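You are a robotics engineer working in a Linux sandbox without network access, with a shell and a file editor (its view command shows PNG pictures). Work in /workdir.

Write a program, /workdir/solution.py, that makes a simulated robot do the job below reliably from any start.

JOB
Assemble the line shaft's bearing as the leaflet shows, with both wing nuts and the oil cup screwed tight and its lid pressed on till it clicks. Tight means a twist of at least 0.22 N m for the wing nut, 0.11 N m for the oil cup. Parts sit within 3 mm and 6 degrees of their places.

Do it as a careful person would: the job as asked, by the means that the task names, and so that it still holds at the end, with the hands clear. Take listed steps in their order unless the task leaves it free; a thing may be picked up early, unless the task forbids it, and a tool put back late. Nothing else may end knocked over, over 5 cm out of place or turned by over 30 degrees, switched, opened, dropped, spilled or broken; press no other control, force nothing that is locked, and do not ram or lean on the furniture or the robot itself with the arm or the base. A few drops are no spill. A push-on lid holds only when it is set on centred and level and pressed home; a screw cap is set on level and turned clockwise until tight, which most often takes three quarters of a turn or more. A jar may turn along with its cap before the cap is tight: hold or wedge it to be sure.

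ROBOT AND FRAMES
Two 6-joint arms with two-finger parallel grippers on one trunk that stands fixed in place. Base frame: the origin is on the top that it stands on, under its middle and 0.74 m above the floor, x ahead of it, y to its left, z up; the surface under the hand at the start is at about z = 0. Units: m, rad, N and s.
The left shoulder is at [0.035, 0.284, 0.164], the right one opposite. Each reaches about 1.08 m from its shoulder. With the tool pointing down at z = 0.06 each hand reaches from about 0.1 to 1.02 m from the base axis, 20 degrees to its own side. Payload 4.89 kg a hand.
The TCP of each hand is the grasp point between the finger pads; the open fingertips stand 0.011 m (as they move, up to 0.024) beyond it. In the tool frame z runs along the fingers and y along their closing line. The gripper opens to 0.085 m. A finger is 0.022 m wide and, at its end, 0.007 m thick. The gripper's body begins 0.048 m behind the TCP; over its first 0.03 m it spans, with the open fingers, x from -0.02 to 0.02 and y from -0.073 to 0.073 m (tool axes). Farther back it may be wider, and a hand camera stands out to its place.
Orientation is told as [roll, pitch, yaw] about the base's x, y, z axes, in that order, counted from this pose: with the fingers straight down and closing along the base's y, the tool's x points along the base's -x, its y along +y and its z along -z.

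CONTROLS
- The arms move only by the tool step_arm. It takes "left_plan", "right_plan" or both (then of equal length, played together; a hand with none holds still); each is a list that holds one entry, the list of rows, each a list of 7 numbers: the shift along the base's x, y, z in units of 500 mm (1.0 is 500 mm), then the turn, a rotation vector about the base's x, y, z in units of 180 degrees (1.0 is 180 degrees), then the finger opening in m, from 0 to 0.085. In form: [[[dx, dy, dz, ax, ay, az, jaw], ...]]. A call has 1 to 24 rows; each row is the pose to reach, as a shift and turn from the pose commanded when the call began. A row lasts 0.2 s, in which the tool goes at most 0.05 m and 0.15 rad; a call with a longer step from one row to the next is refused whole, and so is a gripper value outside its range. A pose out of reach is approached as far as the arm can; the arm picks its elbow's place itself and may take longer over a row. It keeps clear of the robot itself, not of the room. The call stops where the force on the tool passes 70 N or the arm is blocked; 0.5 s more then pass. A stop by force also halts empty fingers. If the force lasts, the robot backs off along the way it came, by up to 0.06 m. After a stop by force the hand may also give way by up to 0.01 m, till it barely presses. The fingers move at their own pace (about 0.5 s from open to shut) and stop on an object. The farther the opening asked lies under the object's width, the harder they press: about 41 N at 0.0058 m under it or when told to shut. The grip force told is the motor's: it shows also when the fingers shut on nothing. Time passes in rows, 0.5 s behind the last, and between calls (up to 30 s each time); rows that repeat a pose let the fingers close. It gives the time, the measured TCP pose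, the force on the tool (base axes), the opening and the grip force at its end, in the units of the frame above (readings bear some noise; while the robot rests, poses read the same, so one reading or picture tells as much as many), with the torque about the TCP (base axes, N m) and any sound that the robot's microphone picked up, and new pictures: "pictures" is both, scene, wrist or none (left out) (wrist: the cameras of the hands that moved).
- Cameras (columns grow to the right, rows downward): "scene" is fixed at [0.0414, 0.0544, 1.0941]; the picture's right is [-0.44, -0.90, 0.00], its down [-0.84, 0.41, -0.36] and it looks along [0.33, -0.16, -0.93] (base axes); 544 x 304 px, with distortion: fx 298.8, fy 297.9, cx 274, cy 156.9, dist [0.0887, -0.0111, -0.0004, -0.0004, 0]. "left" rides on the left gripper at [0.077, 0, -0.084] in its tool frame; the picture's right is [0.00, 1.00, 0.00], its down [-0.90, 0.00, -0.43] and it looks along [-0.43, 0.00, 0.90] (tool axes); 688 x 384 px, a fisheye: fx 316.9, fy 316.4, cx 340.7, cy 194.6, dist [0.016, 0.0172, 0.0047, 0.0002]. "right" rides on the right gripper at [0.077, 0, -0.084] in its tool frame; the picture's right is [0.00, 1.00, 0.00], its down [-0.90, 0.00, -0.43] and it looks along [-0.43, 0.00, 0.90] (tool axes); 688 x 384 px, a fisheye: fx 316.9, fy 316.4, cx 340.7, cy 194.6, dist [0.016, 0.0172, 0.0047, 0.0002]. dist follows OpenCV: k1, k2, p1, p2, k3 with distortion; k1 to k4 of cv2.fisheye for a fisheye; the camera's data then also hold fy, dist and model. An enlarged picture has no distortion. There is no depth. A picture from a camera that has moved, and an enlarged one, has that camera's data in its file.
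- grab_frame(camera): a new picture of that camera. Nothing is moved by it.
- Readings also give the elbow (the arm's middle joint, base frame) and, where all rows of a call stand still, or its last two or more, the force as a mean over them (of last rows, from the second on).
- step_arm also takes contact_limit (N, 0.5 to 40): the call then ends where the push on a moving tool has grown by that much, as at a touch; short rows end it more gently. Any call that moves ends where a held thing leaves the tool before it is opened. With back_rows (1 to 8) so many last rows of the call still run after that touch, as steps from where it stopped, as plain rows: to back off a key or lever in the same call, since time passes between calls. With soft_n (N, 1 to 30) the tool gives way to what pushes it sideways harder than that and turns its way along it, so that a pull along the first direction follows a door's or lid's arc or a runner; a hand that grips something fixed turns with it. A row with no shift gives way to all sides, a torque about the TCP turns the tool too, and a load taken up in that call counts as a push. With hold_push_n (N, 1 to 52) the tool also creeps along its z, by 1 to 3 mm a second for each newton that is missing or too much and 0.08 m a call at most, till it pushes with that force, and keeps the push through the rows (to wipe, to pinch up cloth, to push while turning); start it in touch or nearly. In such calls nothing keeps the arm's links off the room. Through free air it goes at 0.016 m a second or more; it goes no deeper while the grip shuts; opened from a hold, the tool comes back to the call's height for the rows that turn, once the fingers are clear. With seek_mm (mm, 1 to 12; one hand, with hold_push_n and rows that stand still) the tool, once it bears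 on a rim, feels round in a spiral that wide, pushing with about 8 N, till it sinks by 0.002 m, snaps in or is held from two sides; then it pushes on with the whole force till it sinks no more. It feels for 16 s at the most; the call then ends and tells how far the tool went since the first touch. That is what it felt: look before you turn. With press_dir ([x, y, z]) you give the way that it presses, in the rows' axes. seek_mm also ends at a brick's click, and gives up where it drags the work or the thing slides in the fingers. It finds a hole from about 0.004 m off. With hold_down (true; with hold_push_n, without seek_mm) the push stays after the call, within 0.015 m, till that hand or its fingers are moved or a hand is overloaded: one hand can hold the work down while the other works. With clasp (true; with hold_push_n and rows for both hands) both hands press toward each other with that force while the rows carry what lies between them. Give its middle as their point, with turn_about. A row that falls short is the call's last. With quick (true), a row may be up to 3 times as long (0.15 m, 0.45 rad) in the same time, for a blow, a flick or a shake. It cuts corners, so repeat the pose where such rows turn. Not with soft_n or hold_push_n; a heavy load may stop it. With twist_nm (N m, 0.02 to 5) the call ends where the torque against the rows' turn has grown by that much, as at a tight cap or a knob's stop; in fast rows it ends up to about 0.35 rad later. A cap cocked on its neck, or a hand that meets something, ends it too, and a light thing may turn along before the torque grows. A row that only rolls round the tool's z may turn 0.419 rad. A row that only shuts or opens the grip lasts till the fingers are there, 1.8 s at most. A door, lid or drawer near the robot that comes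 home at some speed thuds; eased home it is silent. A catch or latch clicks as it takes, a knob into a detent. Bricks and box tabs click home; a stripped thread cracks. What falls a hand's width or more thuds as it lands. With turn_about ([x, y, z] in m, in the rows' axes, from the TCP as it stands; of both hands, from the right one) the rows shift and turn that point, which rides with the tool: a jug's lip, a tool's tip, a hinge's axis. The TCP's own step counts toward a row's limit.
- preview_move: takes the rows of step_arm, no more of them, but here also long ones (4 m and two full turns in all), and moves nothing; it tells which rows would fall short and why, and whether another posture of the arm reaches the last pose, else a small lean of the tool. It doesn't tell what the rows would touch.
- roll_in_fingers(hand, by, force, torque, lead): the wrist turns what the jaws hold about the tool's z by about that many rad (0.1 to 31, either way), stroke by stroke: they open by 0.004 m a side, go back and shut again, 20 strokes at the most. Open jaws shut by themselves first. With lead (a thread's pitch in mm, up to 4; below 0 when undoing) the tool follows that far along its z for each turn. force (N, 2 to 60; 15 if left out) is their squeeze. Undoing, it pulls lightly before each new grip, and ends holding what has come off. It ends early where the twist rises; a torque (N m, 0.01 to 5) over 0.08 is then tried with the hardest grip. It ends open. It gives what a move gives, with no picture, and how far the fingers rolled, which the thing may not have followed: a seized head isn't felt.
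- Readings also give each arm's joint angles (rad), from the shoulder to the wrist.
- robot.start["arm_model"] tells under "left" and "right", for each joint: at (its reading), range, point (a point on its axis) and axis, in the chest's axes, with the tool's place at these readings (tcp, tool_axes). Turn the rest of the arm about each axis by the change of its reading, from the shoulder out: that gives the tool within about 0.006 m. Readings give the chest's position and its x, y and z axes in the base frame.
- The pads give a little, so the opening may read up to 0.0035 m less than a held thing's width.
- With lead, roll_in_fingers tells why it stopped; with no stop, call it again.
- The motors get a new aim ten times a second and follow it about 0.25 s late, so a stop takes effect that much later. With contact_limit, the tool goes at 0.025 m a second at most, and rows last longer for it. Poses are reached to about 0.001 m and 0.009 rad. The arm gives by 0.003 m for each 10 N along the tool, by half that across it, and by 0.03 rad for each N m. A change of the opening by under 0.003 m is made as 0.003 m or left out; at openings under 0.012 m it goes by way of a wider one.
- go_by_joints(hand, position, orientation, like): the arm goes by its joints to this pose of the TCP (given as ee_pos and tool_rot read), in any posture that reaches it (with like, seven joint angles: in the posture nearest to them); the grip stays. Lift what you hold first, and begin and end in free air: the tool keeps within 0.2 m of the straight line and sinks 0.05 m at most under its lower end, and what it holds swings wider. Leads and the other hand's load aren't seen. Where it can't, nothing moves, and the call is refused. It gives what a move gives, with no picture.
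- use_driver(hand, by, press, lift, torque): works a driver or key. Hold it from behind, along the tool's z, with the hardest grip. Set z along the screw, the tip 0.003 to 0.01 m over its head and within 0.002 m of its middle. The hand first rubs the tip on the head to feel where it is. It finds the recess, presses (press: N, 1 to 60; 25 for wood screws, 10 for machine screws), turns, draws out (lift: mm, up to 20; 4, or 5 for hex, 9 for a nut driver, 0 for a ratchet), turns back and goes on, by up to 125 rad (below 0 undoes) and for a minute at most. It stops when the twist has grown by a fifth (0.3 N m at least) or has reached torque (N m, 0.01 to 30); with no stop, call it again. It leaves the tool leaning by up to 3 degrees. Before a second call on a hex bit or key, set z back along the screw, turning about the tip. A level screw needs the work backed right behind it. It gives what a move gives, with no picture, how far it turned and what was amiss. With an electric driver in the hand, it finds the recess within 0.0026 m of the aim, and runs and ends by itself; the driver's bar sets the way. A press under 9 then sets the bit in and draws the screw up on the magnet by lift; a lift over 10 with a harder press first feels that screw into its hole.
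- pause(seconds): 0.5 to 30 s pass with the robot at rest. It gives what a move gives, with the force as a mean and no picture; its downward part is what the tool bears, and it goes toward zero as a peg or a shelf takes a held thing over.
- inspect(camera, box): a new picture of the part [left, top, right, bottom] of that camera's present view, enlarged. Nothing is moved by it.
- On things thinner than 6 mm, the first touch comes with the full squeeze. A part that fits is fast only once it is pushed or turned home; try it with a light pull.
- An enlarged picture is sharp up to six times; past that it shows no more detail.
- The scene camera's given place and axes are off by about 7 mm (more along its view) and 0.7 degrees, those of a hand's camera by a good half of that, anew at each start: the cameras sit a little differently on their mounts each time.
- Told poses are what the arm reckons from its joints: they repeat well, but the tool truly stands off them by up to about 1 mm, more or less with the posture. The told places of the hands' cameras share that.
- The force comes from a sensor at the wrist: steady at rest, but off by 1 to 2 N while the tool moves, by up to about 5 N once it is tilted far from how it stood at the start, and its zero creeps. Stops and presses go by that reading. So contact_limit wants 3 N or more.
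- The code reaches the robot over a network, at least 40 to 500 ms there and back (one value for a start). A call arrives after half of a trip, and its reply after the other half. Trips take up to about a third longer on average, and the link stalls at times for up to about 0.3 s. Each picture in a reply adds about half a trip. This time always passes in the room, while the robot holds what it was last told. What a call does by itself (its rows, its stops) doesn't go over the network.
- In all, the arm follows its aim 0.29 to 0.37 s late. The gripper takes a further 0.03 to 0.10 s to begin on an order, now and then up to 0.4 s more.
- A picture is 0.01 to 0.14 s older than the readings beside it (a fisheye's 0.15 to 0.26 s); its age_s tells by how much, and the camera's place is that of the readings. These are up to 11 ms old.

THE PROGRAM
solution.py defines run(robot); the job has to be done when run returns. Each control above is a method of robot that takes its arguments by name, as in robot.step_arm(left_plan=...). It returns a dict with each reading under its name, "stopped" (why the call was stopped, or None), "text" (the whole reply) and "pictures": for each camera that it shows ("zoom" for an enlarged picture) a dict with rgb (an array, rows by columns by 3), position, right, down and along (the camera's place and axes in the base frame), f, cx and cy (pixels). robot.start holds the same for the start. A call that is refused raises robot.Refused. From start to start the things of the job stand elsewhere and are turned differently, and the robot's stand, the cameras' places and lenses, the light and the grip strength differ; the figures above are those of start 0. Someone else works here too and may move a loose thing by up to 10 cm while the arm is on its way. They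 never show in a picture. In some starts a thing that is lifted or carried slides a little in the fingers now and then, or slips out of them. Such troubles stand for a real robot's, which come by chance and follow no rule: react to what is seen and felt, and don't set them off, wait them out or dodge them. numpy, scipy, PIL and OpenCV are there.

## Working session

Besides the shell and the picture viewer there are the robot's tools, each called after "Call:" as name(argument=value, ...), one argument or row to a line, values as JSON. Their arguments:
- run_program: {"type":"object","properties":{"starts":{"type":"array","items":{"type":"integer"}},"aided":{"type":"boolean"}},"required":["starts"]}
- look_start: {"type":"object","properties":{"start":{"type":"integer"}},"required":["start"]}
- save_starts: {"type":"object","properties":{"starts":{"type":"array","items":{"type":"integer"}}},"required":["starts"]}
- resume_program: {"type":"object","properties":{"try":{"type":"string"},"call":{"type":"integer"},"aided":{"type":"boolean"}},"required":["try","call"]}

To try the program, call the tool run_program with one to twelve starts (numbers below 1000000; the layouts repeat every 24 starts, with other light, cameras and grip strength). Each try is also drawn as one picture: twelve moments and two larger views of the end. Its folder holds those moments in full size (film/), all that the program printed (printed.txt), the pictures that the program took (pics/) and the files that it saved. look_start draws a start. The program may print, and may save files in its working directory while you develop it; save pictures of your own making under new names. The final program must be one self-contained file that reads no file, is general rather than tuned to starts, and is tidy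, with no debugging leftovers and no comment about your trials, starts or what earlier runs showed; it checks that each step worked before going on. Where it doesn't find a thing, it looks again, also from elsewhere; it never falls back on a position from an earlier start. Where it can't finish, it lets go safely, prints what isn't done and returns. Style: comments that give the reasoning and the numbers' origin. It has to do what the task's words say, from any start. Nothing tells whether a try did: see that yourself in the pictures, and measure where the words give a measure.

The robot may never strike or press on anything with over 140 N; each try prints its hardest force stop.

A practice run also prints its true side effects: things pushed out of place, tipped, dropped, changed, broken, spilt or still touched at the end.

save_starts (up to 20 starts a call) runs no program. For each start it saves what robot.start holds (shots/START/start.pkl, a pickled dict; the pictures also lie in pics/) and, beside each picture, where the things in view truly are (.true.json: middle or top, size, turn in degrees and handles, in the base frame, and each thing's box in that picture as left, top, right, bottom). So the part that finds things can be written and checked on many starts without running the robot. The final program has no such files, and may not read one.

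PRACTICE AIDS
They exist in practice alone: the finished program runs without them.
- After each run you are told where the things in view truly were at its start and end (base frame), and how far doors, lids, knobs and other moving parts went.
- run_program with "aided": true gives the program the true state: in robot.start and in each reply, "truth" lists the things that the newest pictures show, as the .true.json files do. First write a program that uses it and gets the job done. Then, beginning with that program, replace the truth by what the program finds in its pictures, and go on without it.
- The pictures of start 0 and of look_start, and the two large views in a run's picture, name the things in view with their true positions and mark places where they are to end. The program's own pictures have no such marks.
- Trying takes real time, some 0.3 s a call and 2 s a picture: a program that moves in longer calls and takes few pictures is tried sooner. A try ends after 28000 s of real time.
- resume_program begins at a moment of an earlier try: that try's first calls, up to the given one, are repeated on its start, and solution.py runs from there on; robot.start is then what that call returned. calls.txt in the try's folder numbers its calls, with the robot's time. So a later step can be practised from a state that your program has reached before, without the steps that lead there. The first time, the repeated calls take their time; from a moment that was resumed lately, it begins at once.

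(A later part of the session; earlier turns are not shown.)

Call:
run_program(
  starts=[200,201,202,203,204,205,206,207],
  aided=false,
)

```text
start 200: the program ran to its end; ended at 2428 s after 1227 calls; force stops 0; side effects: none; picture: runs/037_start200/film.png
truly, at the start (base frame, m): bearing pedestal middle [0.261, -0.081, 0.05], turned 163.0 degrees; half brass middle [0.399, 0.35, 0.018], turned 43.0 degrees; half brass middle [0.365, 0.237, 0.023], turned 90.0 degrees; collared shaft middle [0.228, 0.111, 0.023], turned -34.0 degrees; boxwood spacer middle [0.304, 0.126, 0.016], turned 98.0 degrees; boxwood spacer middle [0.237, 0.283, 0.016], turned 82.0 degrees; iron yoke middle [0.286, -0.301, 0.03], turned -87.0 degrees; wing nut middle [0.355, -0.27, 0.017], turned 137.0 degrees; wing nut middle [0.218, -0.237, 0.009], turned -147.0 degrees; oil cup middle [0.418, -0.411, 0.025], turned -57.0 degrees; oil cup lid middle [0.224, -0.296, 0.015], turned 119.0 degrees; bearing leaflet middle [0.563, -0.1, 0.133], turned -90.0 degrees; new carrot seed tin middle [0.42, -0.78, 0.141], turned -74.0 degrees; left bearing board middle [0.33, 0.235, 0.015], turned -90.0 degrees; right bearing board middle [0.336, -0.309, 0.01], turned -87.0 degrees; stone dish middle [0.23, -0.8, 0.146], turned -14.0 degrees
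truly, at the end (base frame, m): bearing pedestal middle [0.261, -0.081, 0.05], turned 163.0 degrees; half brass middle [0.261, -0.081, 0.053], turned 162.0 degrees; half brass middle [0.261, -0.081, 0.078], turned -18.0 degrees; collared shaft middle [0.261, -0.081, 0.065], turned -18.0 degrees; boxwood spacer middle [0.204, -0.063, 0.072], turned -48.0 degrees; boxwood spacer middle [0.318, -0.099, 0.072], turned 100.0 degrees; iron yoke middle [0.262, -0.08, 0.097], turned -18.0 degrees; wing nut middle [0.204, -0.063, 0.102], turned -155.0 degrees; wing nut middle [0.318, -0.099, 0.102], turned 48.0 degrees; oil cup middle [0.262, -0.08, 0.13], turned -131.0 degrees; oil cup lid middle [0.262, -0.08, 0.155], turned 113.0 degrees; new carrot seed tin middle [0.42, -0.78, 0.141], turned -74.0 degrees; stone dish middle [0.23, -0.8, 0.146], turned -14.0 degrees; right bearing board middle [0.337, -0.309, 0.01], turned -87.0 degrees; left bearing board middle [0.33, 0.235, 0.015], turned -90.0 degrees
truly, parts that move: cabbage seed drawer slides from 0 (shut) to 195 (open) mm: 0 at the start, 0 to 0 on the way, 0 at the end
lower half brass: in place
shaft: in place
upper half brass: in place
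first spacer: in place
second spacer: in place
yoke: in place
first wing nut: the nut is not where it was
first wing nut: the nut is not where it was
first wing nut: the nut lay where it could not be taken for mounting
first wing nut: tightened with 0.47 N m
second wing nut: the nut is not where it was
second wing nut: tightened with 1.02 N m
oil cup: tightened with 0.44 N m
lid: the lid has slipped out
lid: the fingers met something on the way to the lid
lid: the lid lay where it could not be taken for mounting
lid: clicked home
The bearing is assembled.

start 201: the program ran to its end; ended at 1722 s after 899 calls; force stops 0; side effects: none; picture: runs/037_start201/film.png
truly, at the start (base frame, m): bearing pedestal middle [0.295, 0.047, 0.05], turned -1.0 degrees; half brass middle [0.218, 0.448, 0.013], turned -26.0 degrees; half brass middle [0.365, 0.335, 0.023], turned 89.0 degrees; collared shaft middle [0.396, 0.441, 0.023], turned -170.0 degrees; boxwood spacer middle [0.299, 0.467, 0.006], turned -151.0 degrees; boxwood spacer middle [0.286, 0.275, 0.016], turned -78.0 degrees; iron yoke middle [0.238, -0.175, 0.03], turned -109.0 degrees; wing nut middle [0.451, -0.292, 0.01], turned -172.0 degrees; wing nut middle [0.343, -0.127, 0.017], turned -58.0 degrees; oil cup middle [0.461, -0.161, 0.015], turned 49.0 degrees; oil cup lid middle [0.408, -0.12, 0.022], turned -101.0 degrees; right bearing board middle [0.334, -0.208, 0.01], turned -86.0 degrees; bearing leaflet middle [0.593, 0.15, 0.133], turned -96.0 degrees
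truly, at the end (base frame, m): bearing pedestal middle [0.295, 0.047, 0.05], turned -1.0 degrees; half brass middle [0.295, 0.047, 0.053], turned -2.0 degrees; half brass middle [0.295, 0.047, 0.078], turned -1.0 degrees; collared shaft middle [0.295, 0.047, 0.065], turned -2.0 degrees; boxwood spacer middle [0.235, 0.049, 0.072], turned 3.0 degrees; boxwood spacer middle [0.355, 0.045, 0.072], turned 80.0 degrees; iron yoke middle [0.295, 0.047, 0.097], turned -2.0 degrees; wing nut middle [0.235, 0.048, 0.102], turned 49.0 degrees; wing nut middle [0.355, 0.045, 0.102], turned -119.0 degrees; oil cup middle [0.295, 0.047, 0.13], turned 66.0 degrees; oil cup lid middle [0.295, 0.047, 0.155], turned 30.0 degrees; new carrot seed tin middle [0.42, -0.68, 0.141], turned -74.0 degrees; stone dish middle [0.23, -0.7, 0.146], turned -14.0 degrees; left bearing board middle [0.33, 0.333, 0.015], turned -91.0 degrees; right bearing board middle [0.334, -0.208, 0.01], turned -86.0 degrees
truly, parts that move: cabbage seed drawer slides from 0 (shut) to 195 (open) mm: 0 at the start, 0 to 0 on the way, 0 at the end
lower half brass: in place
shaft: in place
upper half brass: in place
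first spacer: in place
second spacer: in place
yoke: in place
first wing nut: the nut lay where it could not be taken for mounting
first wing nut: tightened with 0.74 N m
second wing nut: tightened with 0.73 N m
oil cup: tightened with 0.36 N m
lid: clicked home
The bearing is assembled.

start 202: the program ran to its end; ended at 2710 s after 1259 calls; force stops 0; side effects: none; picture: runs/037_start202/film.png
truly, at the start (base frame, m): bearing pedestal middle [0.2, -0.001, 0.05], turned 167.0 degrees; half brass middle [0.34, 0.382, 0.019], turned 170.0 degrees; half brass middle [0.315, 0.287, 0.023], turned 90.0 degrees; collared shaft middle [0.234, 0.171, 0.023], turned -47.0 degrees; boxwood spacer middle [0.227, 0.39, 0.016], turned 2.0 degrees; boxwood spacer middle [0.159, 0.291, 0.006], turned 18.0 degrees; iron yoke middle [0.222, -0.362, 0.03], turned -41.0 degrees; wing nut middle [0.279, -0.212, 0.017], turned -71.0 degrees; wing nut middle [0.361, -0.15, 0.012], turned 178.0 degrees; oil cup middle [0.337, -0.403, 0.014], turned -128.0 degrees; oil cup lid middle [0.353, -0.26, 0.023], turned -73.0 degrees; bearing leaflet middle [0.535, -0.024, 0.133], turned -99.0 degrees; lantern leaflet middle [0.891, 0.27, 0.133], turned 90.0 degrees; right bearing board middle [0.278, -0.264, 0.01], turned -90.0 degrees; left bearing board middle [0.28, 0.285, 0.015], turned -90.0 degrees
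truly, at the end (base frame, m): bearing pedestal middle [0.2, -0.001, 0.05], turned 167.0 degrees; half brass middle [0.2, -0.001, 0.053], turned 167.0 degrees; half brass middle [0.2, -0.001, 0.078], turned 167.0 degrees; collared shaft middle [0.2, -0.001, 0.065], turned -13.0 degrees; boxwood spacer middle [0.259, -0.015, 0.072], turned 108.0 degrees; boxwood spacer middle [0.141, 0.013, 0.072], turned 51.0 degrees; iron yoke middle [0.201, -0.001, 0.097], turned 166.0 degrees; wing nut middle [0.258, -0.014, 0.102], turned -130.0 degrees; wing nut middle [0.141, 0.013, 0.102], turned 41.0 degrees; oil cup middle [0.201, -0.001, 0.13], turned -84.0 degrees; oil cup lid middle [0.201, -0.001, 0.155], turned -155.0 degrees; new carrot seed tin middle [0.37, -0.73, 0.141], turned -74.0 degrees; stone dish middle [0.18, -0.75, 0.146], turned -14.0 degrees; left bearing board middle [0.28, 0.285, 0.015], turned -90.0 degrees; right bearing board middle [0.278, -0.264, 0.01], turned -90.0 degrees
truly, parts that move: cabbage seed drawer slides from 0 (shut) to 195 (open) mm: 0 at the start, 0 to 0 on the way, 0 at the end
lower half brass: in place
shaft: the shaft is not where it was
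shaft: in place
upper half brass: in place
first spacer: in place
second spacer: the spacer has slipped out
second spacer: the spacer is not where it was
second spacer: the upper half brass is not on its place
upper half brass: the shaft is not on its place
shaft: in place
upper half brass: the brass has slipped out
upper half brass: in place
second spacer: in place
yoke: in place
first wing nut: tightened with 0.52 N m
second wing nut: tightened with 0.49 N m
oil cup: tightened with 0.54 N m
lid: clicked home
The bearing is assembled.

start 203: the program ran to its end; ended at 2022 s after 970 calls; force stops 0; side effects: none; picture: runs/037_start203/film.png
truly, at the start (base frame, m): bearing pedestal middle [0.229, -0.106, 0.05], turned 151.0 degrees; half brass middle [0.245, 0.259, 0.019], turned 80.0 degrees; half brass middle [0.371, 0.184, 0.023], turned 91.0 degrees; collared shaft middle [0.377, 0.12, 0.029], turned -89.0 degrees; boxwood spacer middle [0.238, 0.105, 0.016], turned 22.0 degrees; boxwood spacer middle [0.376, 0.311, 0.006], turned 7.0 degrees; iron yoke middle [0.316, -0.427, 0.03], turned -72.0 degrees; wing nut middle [0.417, -0.25, 0.007], turned -124.0 degrees; wing nut middle [0.218, -0.317, 0.01], turned -61.0 degrees; oil cup middle [0.366, -0.229, 0.014], turned -55.0 degrees; oil cup lid middle [0.22, -0.377, 0.013], turned 146.0 degrees; stone dish middle [0.23, -0.85, 0.146], turned -14.0 degrees; bearing leaflet middle [0.589, -0.069, 0.133], turned -81.0 degrees; new carrot seed tin middle [0.42, -0.83, 0.141], turned -74.0 degrees; cabbage seed drawer middle [0.372, -0.885, -0.037], slid to 0.0 (shut 0.0, open 0.195); left bearing board middle [0.336, 0.181, 0.015], turned -89.0 degrees
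truly, at the end (base frame, m): bearing pedestal middle [0.229, -0.106, 0.05], turned 151.0 degrees; half brass middle [0.23, -0.106, 0.053], turned 151.0 degrees; half brass middle [0.23, -0.106, 0.078], turned -29.0 degrees; collared shaft middle [0.229, -0.106, 0.065], turned -29.0 degrees; boxwood spacer middle [0.178, -0.077, 0.072], turned 180.0 degrees; boxwood spacer middle [0.281, -0.135, 0.072], turned -164.0 degrees; iron yoke middle [0.23, -0.106, 0.097], turned 151.0 degrees; wing nut middle [0.282, -0.135, 0.102], turned 45.0 degrees; wing nut middle [0.177, -0.077, 0.102], turned 23.0 degrees; oil cup middle [0.23, -0.106, 0.13], turned -7.0 degrees; oil cup lid middle [0.23, -0.106, 0.155], turned -65.0 degrees; right bearing board middle [0.333, -0.382, 0.01], turned -90.0 degrees; new carrot seed tin middle [0.42, -0.83, 0.141], turned -74.0 degrees; stone dish middle [0.23, -0.85, 0.146], turned -14.0 degrees
truly, parts that move: cabbage seed drawer slides from 0 (shut) to 195 (open) mm: 0 at the start, 0 to 0 on the way, 0 at the end
lower half brass: in place
shaft: in place
upper half brass: in place
first spacer: in place
second spacer: in place
yoke: in place
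first wing nut: the nut lay where it could not be taken for mounting
first wing nut: tightened with 0.47 N m
second wing nut: the nut lay where it could not be taken for mounting
second wing nut: tightened with 0.47 N m
oil cup: tightened with 0.33 N m
lid: the lid lay where it could not be taken for mounting
lid: clicked home
The bearing is assembled.

start 204: the program ran to its end; ended at 1753 s after 922 calls; force stops 0; side effects: none; picture: runs/037_start204/film.png
truly, at the start (base frame, m): bearing pedestal middle [0.318, 0.068, 0.05], turned -134.0 degrees; half brass middle [0.459, 0.415, 0.016], turned 172.0 degrees; half brass middle [0.38, 0.333, 0.023], turned 91.0 degrees; collared shaft middle [0.387, 0.27, 0.029], turned -89.0 degrees; boxwood spacer middle [0.217, 0.261, 0.006], turned 150.0 degrees; boxwood spacer middle [0.222, 0.409, 0.006], turned 76.0 degrees; iron yoke middle [0.225, -0.124, 0.028], turned 1.0 degrees; wing nut middle [0.327, -0.142, 0.017], turned -92.0 degrees; wing nut middle [0.263, -0.244, 0.017], turned -104.0 degrees; oil cup middle [0.468, -0.24, 0.014], turned -2.0 degrees; oil cup lid middle [0.216, -0.214, 0.013], turned -20.0 degrees; bearing leaflet middle [0.602, 0.032, 0.133], turned -84.0 degrees; left bearing board middle [0.345, 0.33, 0.015], turned -89.0 degrees; right bearing board middle [0.329, -0.216, 0.01], turned -92.0 degrees
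truly, at the end (base frame, m): bearing pedestal middle [0.318, 0.068, 0.05], turned -134.0 degrees; half brass middle [0.318, 0.068, 0.053], turned -134.0 degrees; half brass middle [0.318, 0.068, 0.078], turned 46.0 degrees; collared shaft middle [0.318, 0.068, 0.065], turned -134.0 degrees; boxwood spacer middle [0.36, 0.11, 0.072], turned -120.0 degrees; boxwood spacer middle [0.275, 0.024, 0.072], turned 164.0 degrees; iron yoke middle [0.318, 0.068, 0.097], turned -135.0 degrees; wing nut middle [0.36, 0.11, 0.102], turned 64.0 degrees; wing nut middle [0.276, 0.025, 0.102], turned 54.0 degrees; oil cup middle [0.318, 0.068, 0.13], turned 162.0 degrees; oil cup lid middle [0.318, 0.068, 0.155], turned -63.0 degrees; new carrot seed tin middle [0.42, -0.68, 0.141], turned -74.0 degrees; stone dish middle [0.23, -0.7, 0.146], turned -14.0 degrees; left bearing board middle [0.345, 0.331, 0.015], turned -89.0 degrees; right bearing board middle [0.33, -0.216, 0.01], turned -92.0 degrees
truly, parts that move: cabbage seed drawer slides from 0 (shut) to 195 (open) mm: 0 at the start, 0 to 0 on the way, 0 at the end
lower half brass: in place
shaft: in place
upper half brass: in place
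first spacer: in place
second spacer: in place
yoke: in place
first wing nut: tightened with 0.46 N m
second wing nut: tightened with 0.45 N m
oil cup: the cup has slipped out
oil cup: tightened with 0.27 N m
lid: the lid lay where it could not be taken for mounting
lid: clicked home
The bearing is assembled.

start 205: the program ran to its end; ended at 2624 s after 1101 calls; force stops 0; side effects: none; picture: runs/037_start205/film.png
truly, at the start (base frame, m): bearing pedestal middle [0.242, 0.066, 0.05], turned -93.0 degrees; half brass middle [0.2, 0.458, 0.018], turned -149.0 degrees; half brass middle [0.315, 0.337, 0.023], turned 90.0 degrees; collared shaft middle [0.334, 0.197, 0.018], turned 81.0 degrees; boxwood spacer middle [0.171, 0.252, 0.012], turned 152.0 degrees; boxwood spacer middle [0.397, 0.425, 0.006], turned 56.0 degrees; iron yoke middle [0.234, -0.258, 0.03], turned -15.0 degrees; wing nut middle [0.359, -0.092, 0.009], turned -99.0 degrees; wing nut middle [0.3, -0.338, 0.011], turned -18.0 degrees; oil cup middle [0.459, -0.282, 0.015], turned 151.0 degrees; oil cup lid middle [0.286, -0.151, 0.022], turned -127.0 degrees; bearing leaflet middle [0.546, 0.052, 0.133], turned -99.0 degrees; right bearing board middle [0.28, -0.215, 0.01], turned -90.0 degrees; lantern leaflet middle [0.891, 0.32, 0.133], turned 90.0 degrees; left bearing board middle [0.28, 0.335, 0.015], turned -90.0 degrees
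truly, at the end (base frame, m): bearing pedestal middle [0.242, 0.066, 0.05], turned -93.0 degrees; half brass middle [0.243, 0.066, 0.053], turned -93.0 degrees; half brass middle [0.243, 0.066, 0.078], turned 87.0 degrees; collared shaft middle [0.243, 0.066, 0.065], turned 87.0 degrees; boxwood spacer middle [0.245, 0.126, 0.072], turned -49.0 degrees; boxwood spacer middle [0.239, 0.007, 0.072], turned 162.0 degrees; iron yoke middle [0.243, 0.066, 0.097], turned -93.0 degrees; wing nut middle [0.239, 0.006, 0.102], turned -128.0 degrees; wing nut middle [0.245, 0.126, 0.102], turned -119.0 degrees; oil cup middle [0.243, 0.066, 0.13], turned -89.0 degrees; oil cup lid middle [0.243, 0.066, 0.155], turned -105.0 degrees; new carrot seed tin middle [0.37, -0.68, 0.141], turned -74.0 degrees; stone dish middle [0.18, -0.7, 0.146], turned -14.0 degrees; left bearing board middle [0.28, 0.335, 0.015], turned -90.0 degrees; right bearing board middle [0.28, -0.215, 0.01], turned -90.0 degrees
truly, parts that move: cabbage seed drawer slides from 0 (shut) to 195 (open) mm: 0 at the start, 0 to 0 on the way, 0 at the end; tomato seed drawer slides from 0 (shut) to 195 (open) mm: 0 at the start, 0 to 0 on the way, 0 at the end
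lower half brass: in place
shaft: in place
upper half brass: the brass has slipped out
upper half brass: in place
first spacer: the fingers did not shut on the spacer as they should
first spacer: in place
second spacer: the spacer is not where it was
second spacer: no free way for the right arm
second spacer: the spacer is not where it was
second spacer: in place
yoke: in place
first wing nut: the nut lay where it could not be taken for mounting
first wing nut: tightened with 0.61 N m
second wing nut: tightened with 0.65 N m
oil cup: tightened with 0.31 N m
lid: clicked home
The bearing is assembled.

start 206: the program ran to its end; ended at 2039 s after 1025 calls; force stops 0; side effects: none; picture: runs/037_start206/film.png
truly, at the start (base frame, m): bearing pedestal middle [0.229, 0.005, 0.05], turned -24.0 degrees; half brass middle [0.375, 0.418, 0.016], turned 74.0 degrees; half brass middle [0.365, 0.287, 0.023], turned 90.0 degrees; collared shaft middle [0.216, 0.123, 0.018], turned -108.0 degrees; boxwood spacer middle [0.449, 0.359, 0.006], turned -146.0 degrees; boxwood spacer middle [0.311, 0.403, 0.012], turned -109.0 degrees; iron yoke middle [0.291, -0.189, 0.03], turned -146.0 degrees; wing nut middle [0.428, -0.135, 0.009], turned -90.0 degrees; wing nut middle [0.214, -0.304, 0.008], turned -135.0 degrees; oil cup middle [0.421, -0.414, 0.015], turned 165.0 degrees; oil cup lid middle [0.342, -0.295, 0.022], turned -46.0 degrees; bearing leaflet middle [0.572, -0.061, 0.133], turned -90.0 degrees; left bearing board middle [0.33, 0.285, 0.015], turned -90.0 degrees; right bearing board middle [0.329, -0.264, 0.01], turned -87.0 degrees
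truly, at the end (base frame, m): bearing pedestal middle [0.229, 0.005, 0.05], turned -24.0 degrees; half brass middle [0.229, 0.005, 0.053], turned 156.0 degrees; half brass middle [0.229, 0.005, 0.078], turned -24.0 degrees; collared shaft middle [0.229, 0.005, 0.065], turned -24.0 degrees; boxwood spacer middle [0.284, -0.019, 0.072], turned 120.0 degrees; boxwood spacer middle [0.174, 0.029, 0.072], turned -140.0 degrees; iron yoke middle [0.23, 0.005, 0.097], turned 156.0 degrees; wing nut middle [0.284, -0.019, 0.102], turned -142.0 degrees; wing nut middle [0.174, 0.029, 0.102], turned 40.0 degrees; oil cup middle [0.23, 0.005, 0.13], turned -87.0 degrees; oil cup lid middle [0.23, 0.005, 0.155], turned -18.0 degrees; new carrot seed tin middle [0.42, -0.73, 0.141], turned -74.0 degrees; stone dish middle [0.23, -0.75, 0.146], turned -14.0 degrees; left bearing board middle [0.33, 0.285, 0.015], turned -90.0 degrees; right bearing board middle [0.329, -0.264, 0.01], turned -87.0 degrees
truly, parts that move: cabbage seed drawer slides from 0 (shut) to 195 (open) mm: 0 at the start, 0 to 0 on the way, 0 at the end
lower half brass: in place
shaft: in place
upper half brass: in place
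first spacer: in place
second spacer: in place
yoke: in place
first wing nut: the nut has slipped out
first wing nut: the nut is held fast
first wing nut: the nut lay where it could not be taken for mounting
first wing nut: tightened with 0.45 N m
second wing nut: the nut lay where it could not be taken for mounting
second wing nut: tightened with 0.59 N m
oil cup: tightened with 0.41 N m
lid: clicked home
The bearing is assembled.

start 207: the program ran to its end; ended at 2656 s after 1128 calls; force stops 0; side effects: none; picture: runs/037_start207/film.png
truly, at the start (base frame, m): bearing pedestal middle [0.287, 0.063, 0.05], turned -31.0 degrees; half brass middle [0.275, 0.459, 0.018], turned -127.0 degrees; half brass middle [0.363, 0.341, 0.023], turned 93.0 degrees; collared shaft middle [0.371, 0.278, 0.029], turned -87.0 degrees; boxwood spacer middle [0.236, 0.322, 0.016], turned 6.0 degrees; boxwood spacer middle [0.226, 0.231, 0.012], turned -178.0 degrees; iron yoke middle [0.251, -0.289, 0.03], turned 160.0 degrees; wing nut middle [0.423, -0.336, 0.01], turned -87.0 degrees; wing nut middle [0.295, -0.189, 0.017], turned -175.0 degrees; oil cup middle [0.456, -0.213, 0.015], turned -56.0 degrees; oil cup lid middle [0.221, -0.176, 0.015], turned 35.0 degrees; bearing leaflet middle [0.562, 0.002, 0.133], turned -89.0 degrees; left bearing board middle [0.328, 0.338, 0.015], turned -87.0 degrees; right bearing board middle [0.331, -0.216, 0.01], turned -96.0 degrees
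truly, at the end (base frame, m): bearing pedestal middle [0.287, 0.063, 0.05], turned -31.0 degrees; half brass middle [0.288, 0.064, 0.053], turned -31.0 degrees; half brass middle [0.287, 0.063, 0.078], turned 149.0 degrees; collared shaft middle [0.287, 0.063, 0.065], turned -31.0 degrees; boxwood spacer middle [0.237, 0.094, 0.072], turned -33.0 degrees; boxwood spacer middle [0.339, 0.032, 0.072], turned 149.0 degrees; iron yoke middle [0.288, 0.063, 0.097], turned 148.0 degrees; wing nut middle [0.236, 0.095, 0.102], turned 156.0 degrees; wing nut middle [0.339, 0.032, 0.102], turned -126.0 degrees; oil cup middle [0.288, 0.063, 0.13], turned 157.0 degrees; oil cup lid middle [0.288, 0.063, 0.155], turned -147.0 degrees; new carrot seed tin middle [0.42, -0.68, 0.141], turned -74.0 degrees; stone dish middle [0.23, -0.7, 0.146], turned -14.0 degrees; left bearing board middle [0.328, 0.339, 0.015], turned -87.0 degrees; right bearing board middle [0.331, -0.216, 0.01], turned -96.0 degrees
truly, parts that move: cabbage seed drawer slides from 0 (shut) to 195 (open) mm: 0 at the start, 0 to 0 on the way, 0 at the end; tomato seed drawer slides from 0 (shut) to 195 (open) mm: 0 at the start, 0 to 0 on the way, 0 at the end
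lower half brass: in place
shaft: in place
upper half brass: in place
first spacer: in place
second spacer: in place
yoke: in place
first wing nut: the nut lay where it could not be taken for mounting
first wing nut: the nut has slipped out
first wing nut: the nut lay where it could not be taken for mounting
first wing nut: tightened with 0.63 N m
second wing nut: the nut lay where it could not be taken for mounting
second wing nut: the nut has slipped out
second wing nut: the nut has slipped out
second wing nut: tightened with 0.62 N m
oil cup: tightened with 0.24 N m
lid: clicked home
The bearing is assembled.
```

View /workdir/runs/037_start202/film.png

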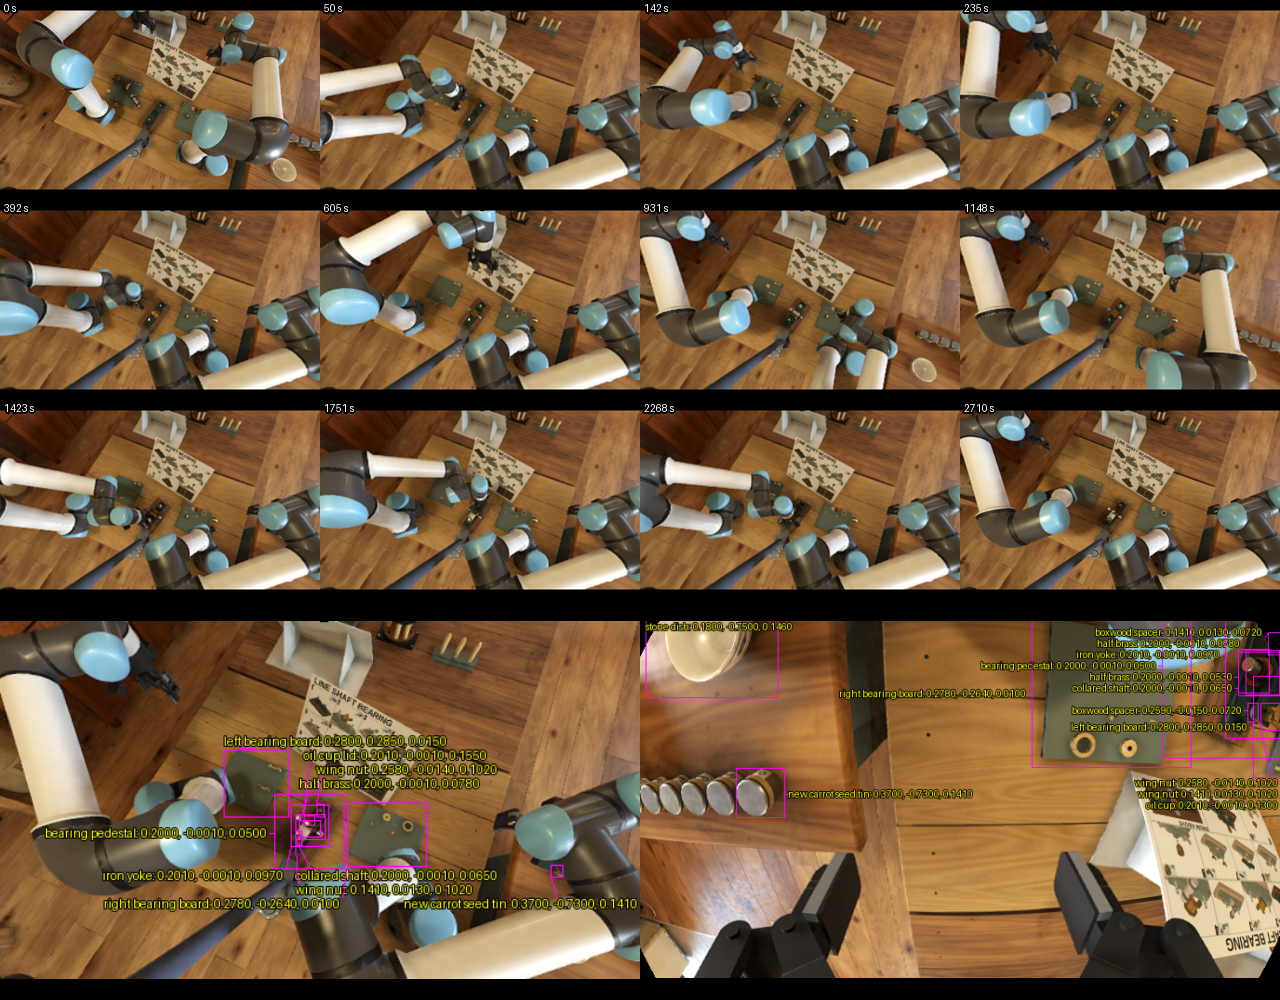

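```bash
cd /workdir; ls runs/037_start202 runs/037_start202/film; ls runs/037_start202/pics | wc -l; ls runs/037_start202/pics | head -8; du -sh runs; df -h . | tail -1
```

```text
runs/037_start202:
calls.txt
film
film.png
pics
printed.txt
solution.py

runs/037_start202/film:
00_0s.png
01_50s.png
02_142s.png
03_235s.png
04_392s.png
05_605s.png
06_931s.png
07_1148s.png
08_1423s.png
09_1751s.png
10_2268s.png
11_2710s.png
458
000_left.json
000_left.png
000_right.json
000_right.png
000_scene.json
000_scene.png
007_zoom.json
007_zoom.png
15G	runs
/dev/vda        252G   16G   66G  20% /
```

```bash
cd /workdir; cat > tmp/fp.py <<'E'
import sys,glob,cv2,numpy as np,os
run,a,b,cols,size=sys.argv[1],int(sys.argv[2]),int(sys.argv[3]),int(sys.argv[4]),int(sys.argv[5])
fs=sorted((int(os.path.basename(f).split('_')[0]),f) for f in glob.glob(f'runs/{run}/pics/*_zoom.png'))
ims=[]
for n,f in fs:
    if a<=n<=b:
        im=cv2.resize(cv2.imread(f),(size,size),interpolation=cv2.INTER_AREA); im=np.uint8(255*(im/255.)**0.75)
        cv2.putText(im,str(n),(4,16),0,0.55,(0,255,255),2); ims.append(im)
while len(ims)%cols: ims.append(ims[0]*0)
cv2.imwrite('tmp/v.png',np.vstack([np.hstack(ims[i:i+cols]) for i in range(0,len(ims),cols)])); print(len(ims))
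E
ls runs/037_start202/pics | grep zoom.png | cut -d_ -f1 | sort -n | tr '\n' ' ' | cut -c1-700; python tmp/fp.py 037_start202 215 400 9 170
```

```text
007 011 015 021 025 029 033 038 042 046 052 056 060 064 069 073 077 092 093 096 097 100 101 113 116 120 123 126 130 133 136 140 143 147 150 155 158 161 165 168 171 175 180 183 186 190 193 206 207 211 212 220 224 227 230 233 236 248 249 253 254 263 266 270 273 276 281 295 296 299 300 308 311 315 318 321 325 337 340 343 346 350 353 357 360 363 367 371 374 377 381 384 388 391 396 399 402 414 417 427 430 433 436 447 450 459 462 465 468 480 483 488 489 492 493 502 505 508 511 514 517 530 533 536 540 543 546 549 553 557 560 564 567 570 573 577 580 585 588 591 594 597 600 603 606 610 614 617 620 623 626 629 632 637 640 644 655 656 659 660 663 664 673 676 680 683 686 690 703 704 707 708 718 721 724 
45
```

```bash
cd /workdir; python tmp/fp.py 037_start202 254 470 9 190
```

```text
54
```

View /workdir/tmp/v.png

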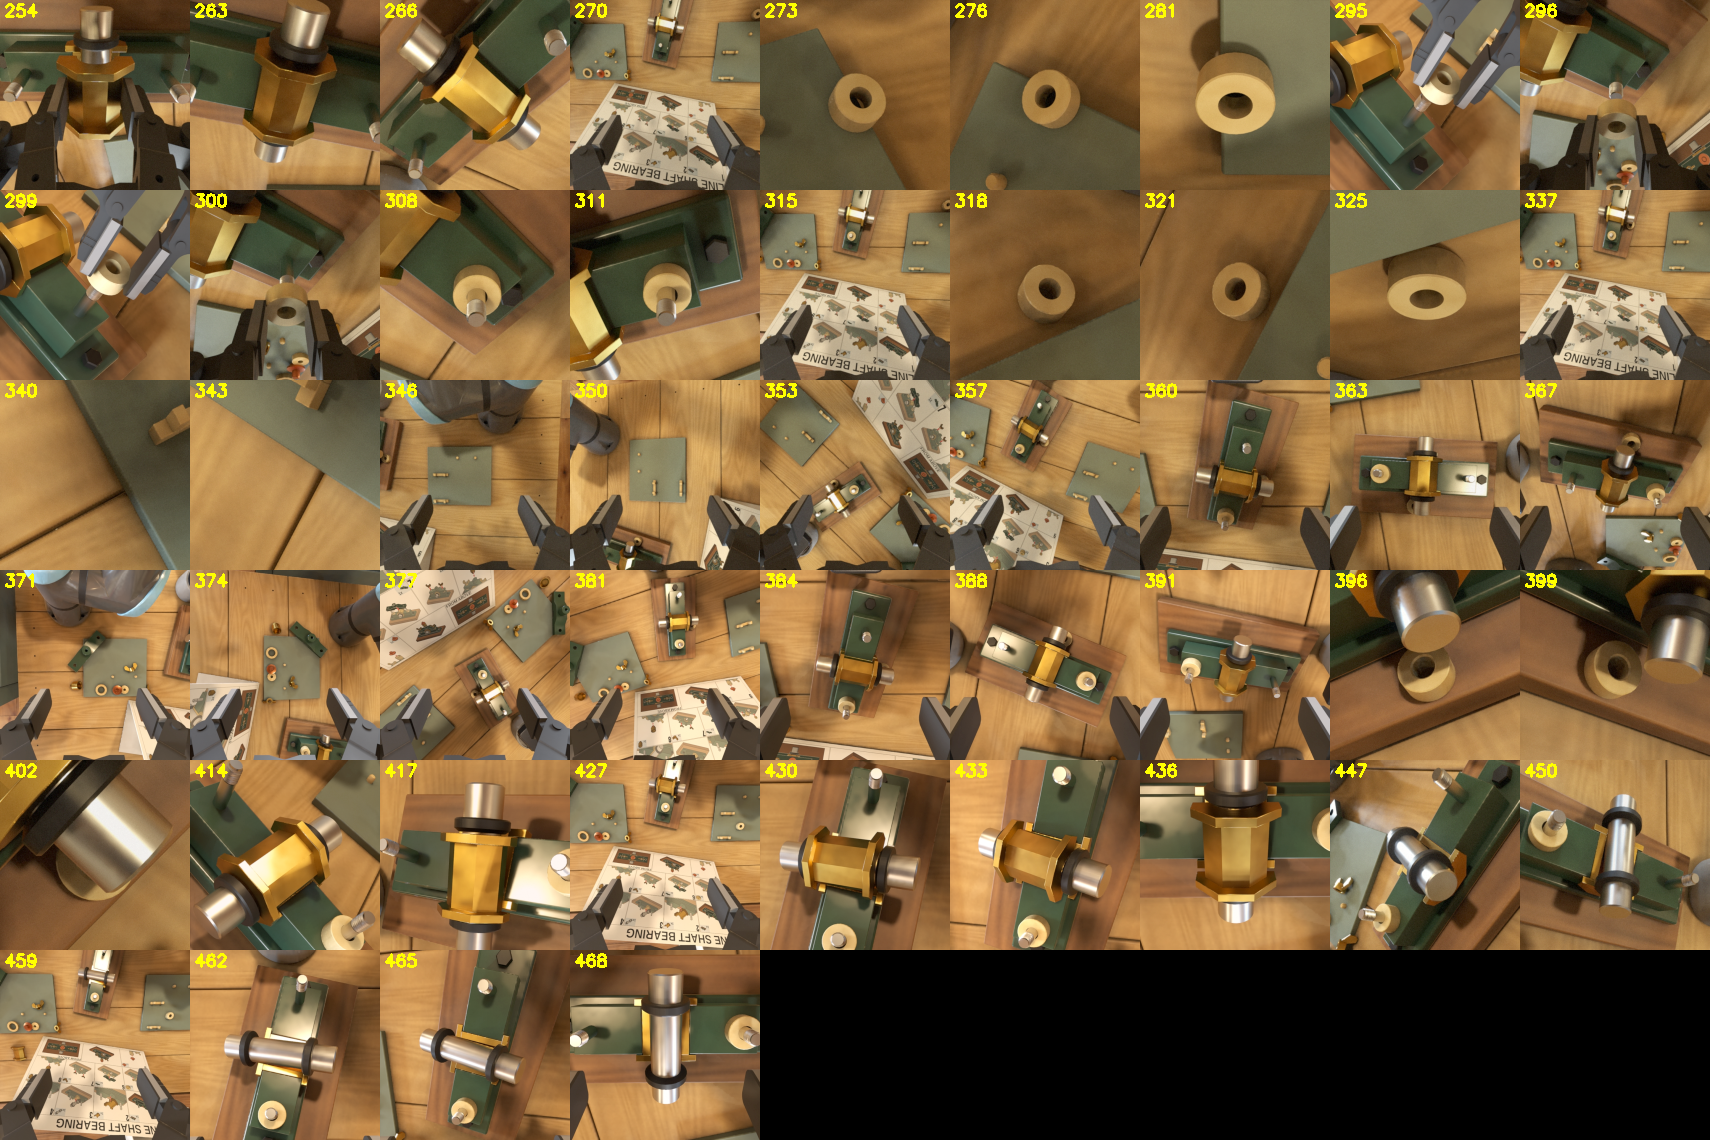

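```bash
cd /workdir; sed -n 318,545p dev/p8_job.py
```

```text
FORK = 0.024  # the opening at which the fingers straddle a nut's hub
SLACK = 0.7  # how far they then turn before their edges meet its wings
SWEEP = np.pi + SLACK + 0.4  # the wrist's turn for one stroke and for tightening at its end


class Handler(Lookout):
    """Picks parts up, passes them from hand to hand and puts them down."""

    def __init__(self, robot):
        super().__init__(robot)
        self.tried = []  # the tool's poses in this step's earlier picks
        self.moved = 0  # how often its part has been laid elsewhere to get a grasp on it

    def wound_up(self, arm, tool, axis, things):
        """The best roll about a screw's axis to begin strokes from: its cost and the tool there."""
        tools = screwed(tool, axis, circle(32))
        q = arm.solve(tools)
        valid = ~np.isnan(q).any(1) & ~arm.shunned(q)
        room = np.full(32, -1.0)
        body, links, _ = arm.clearances(q[valid], things, arm.other.rest_q)
        room[valid] = np.minimum(body, links - 0.01)
        strokes = (np.arange(32)[:, None] + np.arange(int(SWEEP / circle(32)[1]) + 2)) % 32
        rolls, room = q[strokes, 5], room[strokes].min(1)
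        cost = 40 * np.maximum(0, 0.03 - room) + 0.1 * np.abs(rolls).max(1)
        cost = np.where((room > 0) & (np.abs(np.diff(rolls)) < 1).all(1), cost, np.inf)
        return cost.min(), tools[cost.argmin()]

    def placing(self, arm, step, part, grip, width):
        """The best tool pose to set the part, held so, in its place: its cost and the pose."""
        ghost, things = Thing(step.kind, step.above(step.short)), self.others(part)
        tools = ghost.T @ part.shape.twins() @ inv(grip)
        if step.kind in TIGHT:
            ways = [self.wound_up(arm, tools[0], ghost.T[:3, 3], things)]
        else:
            # The camera should face away from the other arm, which watches from the far side.
            facing = 1 + arm.side * tools[:, 1, 0]
            ways = zip(0.1 * np.abs(arm.solve(tools)[:, 5]) + 0.4 * facing, tools)
        found, raised = [(np.inf, None)], shift((step.hover + 0.05) * Z)
        for cost, tool in sorted((way for way in ways if way[0] < np.inf), key=first):
            ghost.T = tool @ grip
            cost += rate_closely(arm, tool, width, RELEASE, things, ghost)
            if cost < np.inf and arm.reaches(raised @ tool):
                found.append((cost, tool))
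            if len(found) > 3:
                break
        return min(found, key=first)

    def plan(self, step, part):
        """The pick and, if the part has to change hands, the second grasp and where; or None."""
        table, things, plans, later = grasps(step.kind), self.others(part), [], {}
        for arm in self.arms:
            cost = rate_roughly(arm, step.kind, step.above(step.short), things, RELEASE).min(0)
            # What is turned or pressed home has to be held along its axis.
            later[arm] = np.where(table.axial | (step.kind not in (*TIGHT, 'lid')), cost, np.inf)
            plans += itertools.islice(self.direct_plans(arm, step, part, later[arm]), 5)
        # No hand-over is cheaper than this, so a direct plan below it ends the search.
        if min(map(first, plans), default=np.inf) > 6.5:
            near = self.nearest_arm(part)
            plans += (self.plan_passes(near, step, part, later[near.other])
                      or self.plan_passes(near.other, step, part, later[near]))
        best = min(plans, key=first, default=[np.inf])
        return best[1:] if best[0] < np.inf else None

    def direct_plans(self, arm, step, part, later):
        """Plans in which this arm both picks the part up and mounts it."""
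        far = 3 * np.linalg.norm(arm.base - part.middle)
        later = later - np.minimum(grasps(step.kind).cost, 9)  # the one grasp counts only once
        for pick in picks(arm, part, self.others(part), self.tried, later):
            cost = self.placing(arm, step, part, inv(pick.grasp), pick.width)[0]
            if cost < np.inf:
                yield pick.cost + far + cost, pick, None, None

    def plan_passes(self, arm, step, part, later):
        """Plans in which this arm picks the part up and the other mounts it."""
        table, things = grasps(step.kind), self.others(part)
        takers = []
        for _, w, v in best_ways(later[None], 5):
            tools, width = table.tools[:, w, v], table.width[w]
            cost = later[w, v] + self.placing(arm.other, step, part, inv(tools[0]), width)[0]
            takers += [Pick(cost, arm.other, T, width, SPARES[1]) for T in tools if cost < np.inf]
        if not takers:
            return []

        def crowding(spread):
            """The hands need a right angle between them, and are best at about 125 degrees."""
            return np.where(spread > 1.4, 0.5 * (spread - 2.2) ** 2, np.inf)

        fingers = np.array([taker.grasp[:3, 2] for taker in takers])
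        crowded = crowding(angle(table.tools[:, :, :1, None, :3, 2], fingers)).min(-1)
        pairs, plans = [], []
        for giver in itertools.islice(picks(arm, part, things, self.tried, crowded), 16):
            for taker, spread in zip(takers, angle(giver.grasp[:3, 2], fingers)):
                cost = giver.cost + taker.cost + crowding(spread)
                if cost < np.inf and (room := hands_apart(giver, taker)) > 1.5 * MM:
                    pairs.append((cost + tightness(room), giver, taker))
        for cost, giver, taker in sorted(pairs, key=first)[:12]:
            extra, where = meeting(giver, taker, part, things)
            if where is not None:
                plans.append((cost + extra + 2, giver, taker, where))
            if len(plans) == 3:
                break
        return plans

    def take(self, pick, part, tool):
        """Come in along the fingers, feeling for anything in the way, and shut them on the part."""
        arm = pick.arm
        arm.set_jaw(pick.width + 2 * pick.spare)
        arm.arrive(back(tool, 0.025))
        left = arm.feel_to(tool, 0.003)
        if left > 0.002:
            arm.withdraw()
            raise Trouble(f'the fingers met something on the way to the {part.kind}')
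        if left > 0.1 * MM:  # they touch the table, and reach further as they shut
            arm.line(back(arm.aim, 0.7 * MM))
        arm.set_jaw(pick.width - FIRM)
        arm.pause(0.5)
        # The pads' give takes up to 3.5 mm off the reading.
        if not -0.0045 < arm.width - pick.width < 0.003 or arm.width < 0.002:
            arm.set_jaw(max(arm.width, pick.width) + 2 * pick.spare)
            arm.withdraw()
            raise Trouble(f'the fingers did not shut on the {part.kind} as they should')
        arm.held, arm.grip, arm.span = part, inv(pick.grasp), pick.width

    def pick_up(self, pick, part, views):
        arm, tool, middle = pick.arm, part.T @ pick.grasp, part.middle
        arm.other.park()
        self.tried.append(tool)
        arm.jaw = WIDE
        arm.travel(back(tool, STAND_OFF))
        arm.pause(SETTLE)
        # A last look, in case it was moved meanwhile.
        view = arm.picture(part.middle, part.shape.radius + 0.015)
        if self.confirm(part.kind, part.T, view, MM, self.others(part)) < FAIR:
            raise Trouble(f'the {part.kind} has moved')
        fit([part], views + [view], mm(1.5, 1.2, 1), self.others(part))
        self.take(pick, part, shift(part.middle - middle) @ tool)
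        self.lift(arm)

    def lift(self, arm):
        """Raise the part straight up, clear of what is round it."""
        part, leaflet = arm.held, self.loose('leaflet')[0]
        if leaflet.distance(part.skin).min() < -0.002:  # it is first drawn out of the open end
            out = leaflet.T[:3, 1] * np.sign(apply(inv(leaflet.T), part.middle)[1])
            arm.feel_to(shift(part.shape.radius * out + 0.003 * Z) @ arm.aim, 0.005, 14)
        # The heaviest part, the shaft, weighs 5 N; 14 N means that something holds it.
        left = arm.feel_to(shift(0.04 * Z) @ arm.aim, 0.005, 14)
        arm.check_load()
        if left > 0.03:
            arm.let_go()
            raise Trouble(f'the {part.kind} is held fast')

    def hand_over(self, giver, taker, where):
        """Pass the part on. Both cameras measure it from afar, and again from close by."""
        a, b, part = giver.arm, taker.arm, giver.arm.held
        a.travel(where @ giver.grasp)
        b.jaw = WIDE
        b.travel(back(where @ taker.grasp, PARTING))
        for away in (PARTING, 0.03):
            b.line(back(part.T @ taker.grasp, away), 0.01)
            b.pause(SETTLE)
            self.gauge(a, [arm.picture(part.middle, part.shape.radius + 0.015) for arm in (a, b)])
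            if hands_apart(giver._replace(grasp=inv(a.grip)), taker) < 0:
                b.withdraw()
                raise Trouble(f'the {part.kind} has slid in the fingers')
            if away == PARTING:
                a.carry(where @ inv(a.grip))
                b.set_jaw(taker.width + 2 * SPARES[0])
        self.take(taker, part, part.T @ taker.grasp)
        a.let_go(SPARES[0], PARTING)

    def free_spots(self, arm, part):
        """Places on the table or a board on the arm's side, those with most level room first."""
        spots = lattice(np.arange(0.18, 0.5, 0.02), -arm.side * np.arange(0, 0.45, 0.02), (0, 0.01))
        radii = np.arange(0, part.shape.radius + 0.035, 0.005)
        rings = spots[:, None, None] + radii[:, None, None] * heading(circle(32)) + 0.006 * Z
        level = (np.abs(distance_from(self.others(part), rings) - 0.006) < 0.002).all(-1)
        room = np.cumprod(level, axis=1).mean(1)
        far = np.linalg.norm(spots - (0.33, -0.27 * arm.side, 0), axis=1)
        return spots[np.argsort(far - 2 * room)]

    def put_down(self, arm, tip=0.0):
        """Lay what the hand holds on a free, flat spot; tipped over by so much, if asked."""
        part, things = arm.held, self.others(arm.held)
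        if distance_from(things, part.skin).min() < 0.01:
            self.lift(arm)
        arm.other.park()
        slants = [DOWN @ turn(tip * Y)] if tip else []
        slants += [arm.aim[:3, :3], DOWN] if angle(arm.aim[:3, 2], -Z) < 1.0 else [DOWN]
        points = np.vstack([apply(arm.grip, part.shape.skin), pad_points(arm.span)])
        for R, spot, yaw in itertools.product(slants, self.free_spots(arm, part)[:30],
                                              (0, 0.8, -0.8, 1.6, -1.6, 2.4, -2.4, 3.1)):
            tool = pose(turn(yaw * Z) @ R)
            low = apply(tool, points)[:, 2].min()
            tool[:3, 3] = spot - np.r_[apply(tool @ arm.grip, part.shape.middle)[:2], low]
            if rate_closely(arm, shift(0.003 * Z) @ tool, arm.span, SPARES[0], things, None) < 0.5:
                arm.travel(shift(0.03 * Z) @ tool)
                arm.line(shift(-0.002 * Z) @ tool, 0.003, contact_limit=5)
                arm.let_go(SPARES[0])
                return
        raise Trouble(f'there is no free spot for the {part.kind}')

    def fetch(self, step, part, views):
        """Bring the part into a hand, held so that it can be mounted. Gives that arm."""
        plan = self.plan(step, part)
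        if not plan:
            near = self.nearest_arm(part)
            for pick in (rough_picks(near, part, self.others(part), self.tried)
                         or rough_picks(near.other, part, self.others(part), self.tried))[:1]:
                self.pick_up(pick, part, views)
                # If another place did not help, it is tipped over, either way in turn.
                self.put_down(pick.arm, (0, 0.9, -0.9)[self.moved % 3])
                self.moved += 1
            raise Trouble(f'the {part.kind} lay where it could not be taken for mounting')
        pick, taker, where = plan
        self.pick_up(pick, part, views)
        if taker:
            self.hand_over(pick, taker, where)
        return (taker or pick).arm


# ------------------------------------------------------------------- mounting

PITCH = 1.5 * MM  # of the studs and the cup, from the turns that they take to go down
ATTEMPTS = 20  # for each step


class Fitter(Handler):
```

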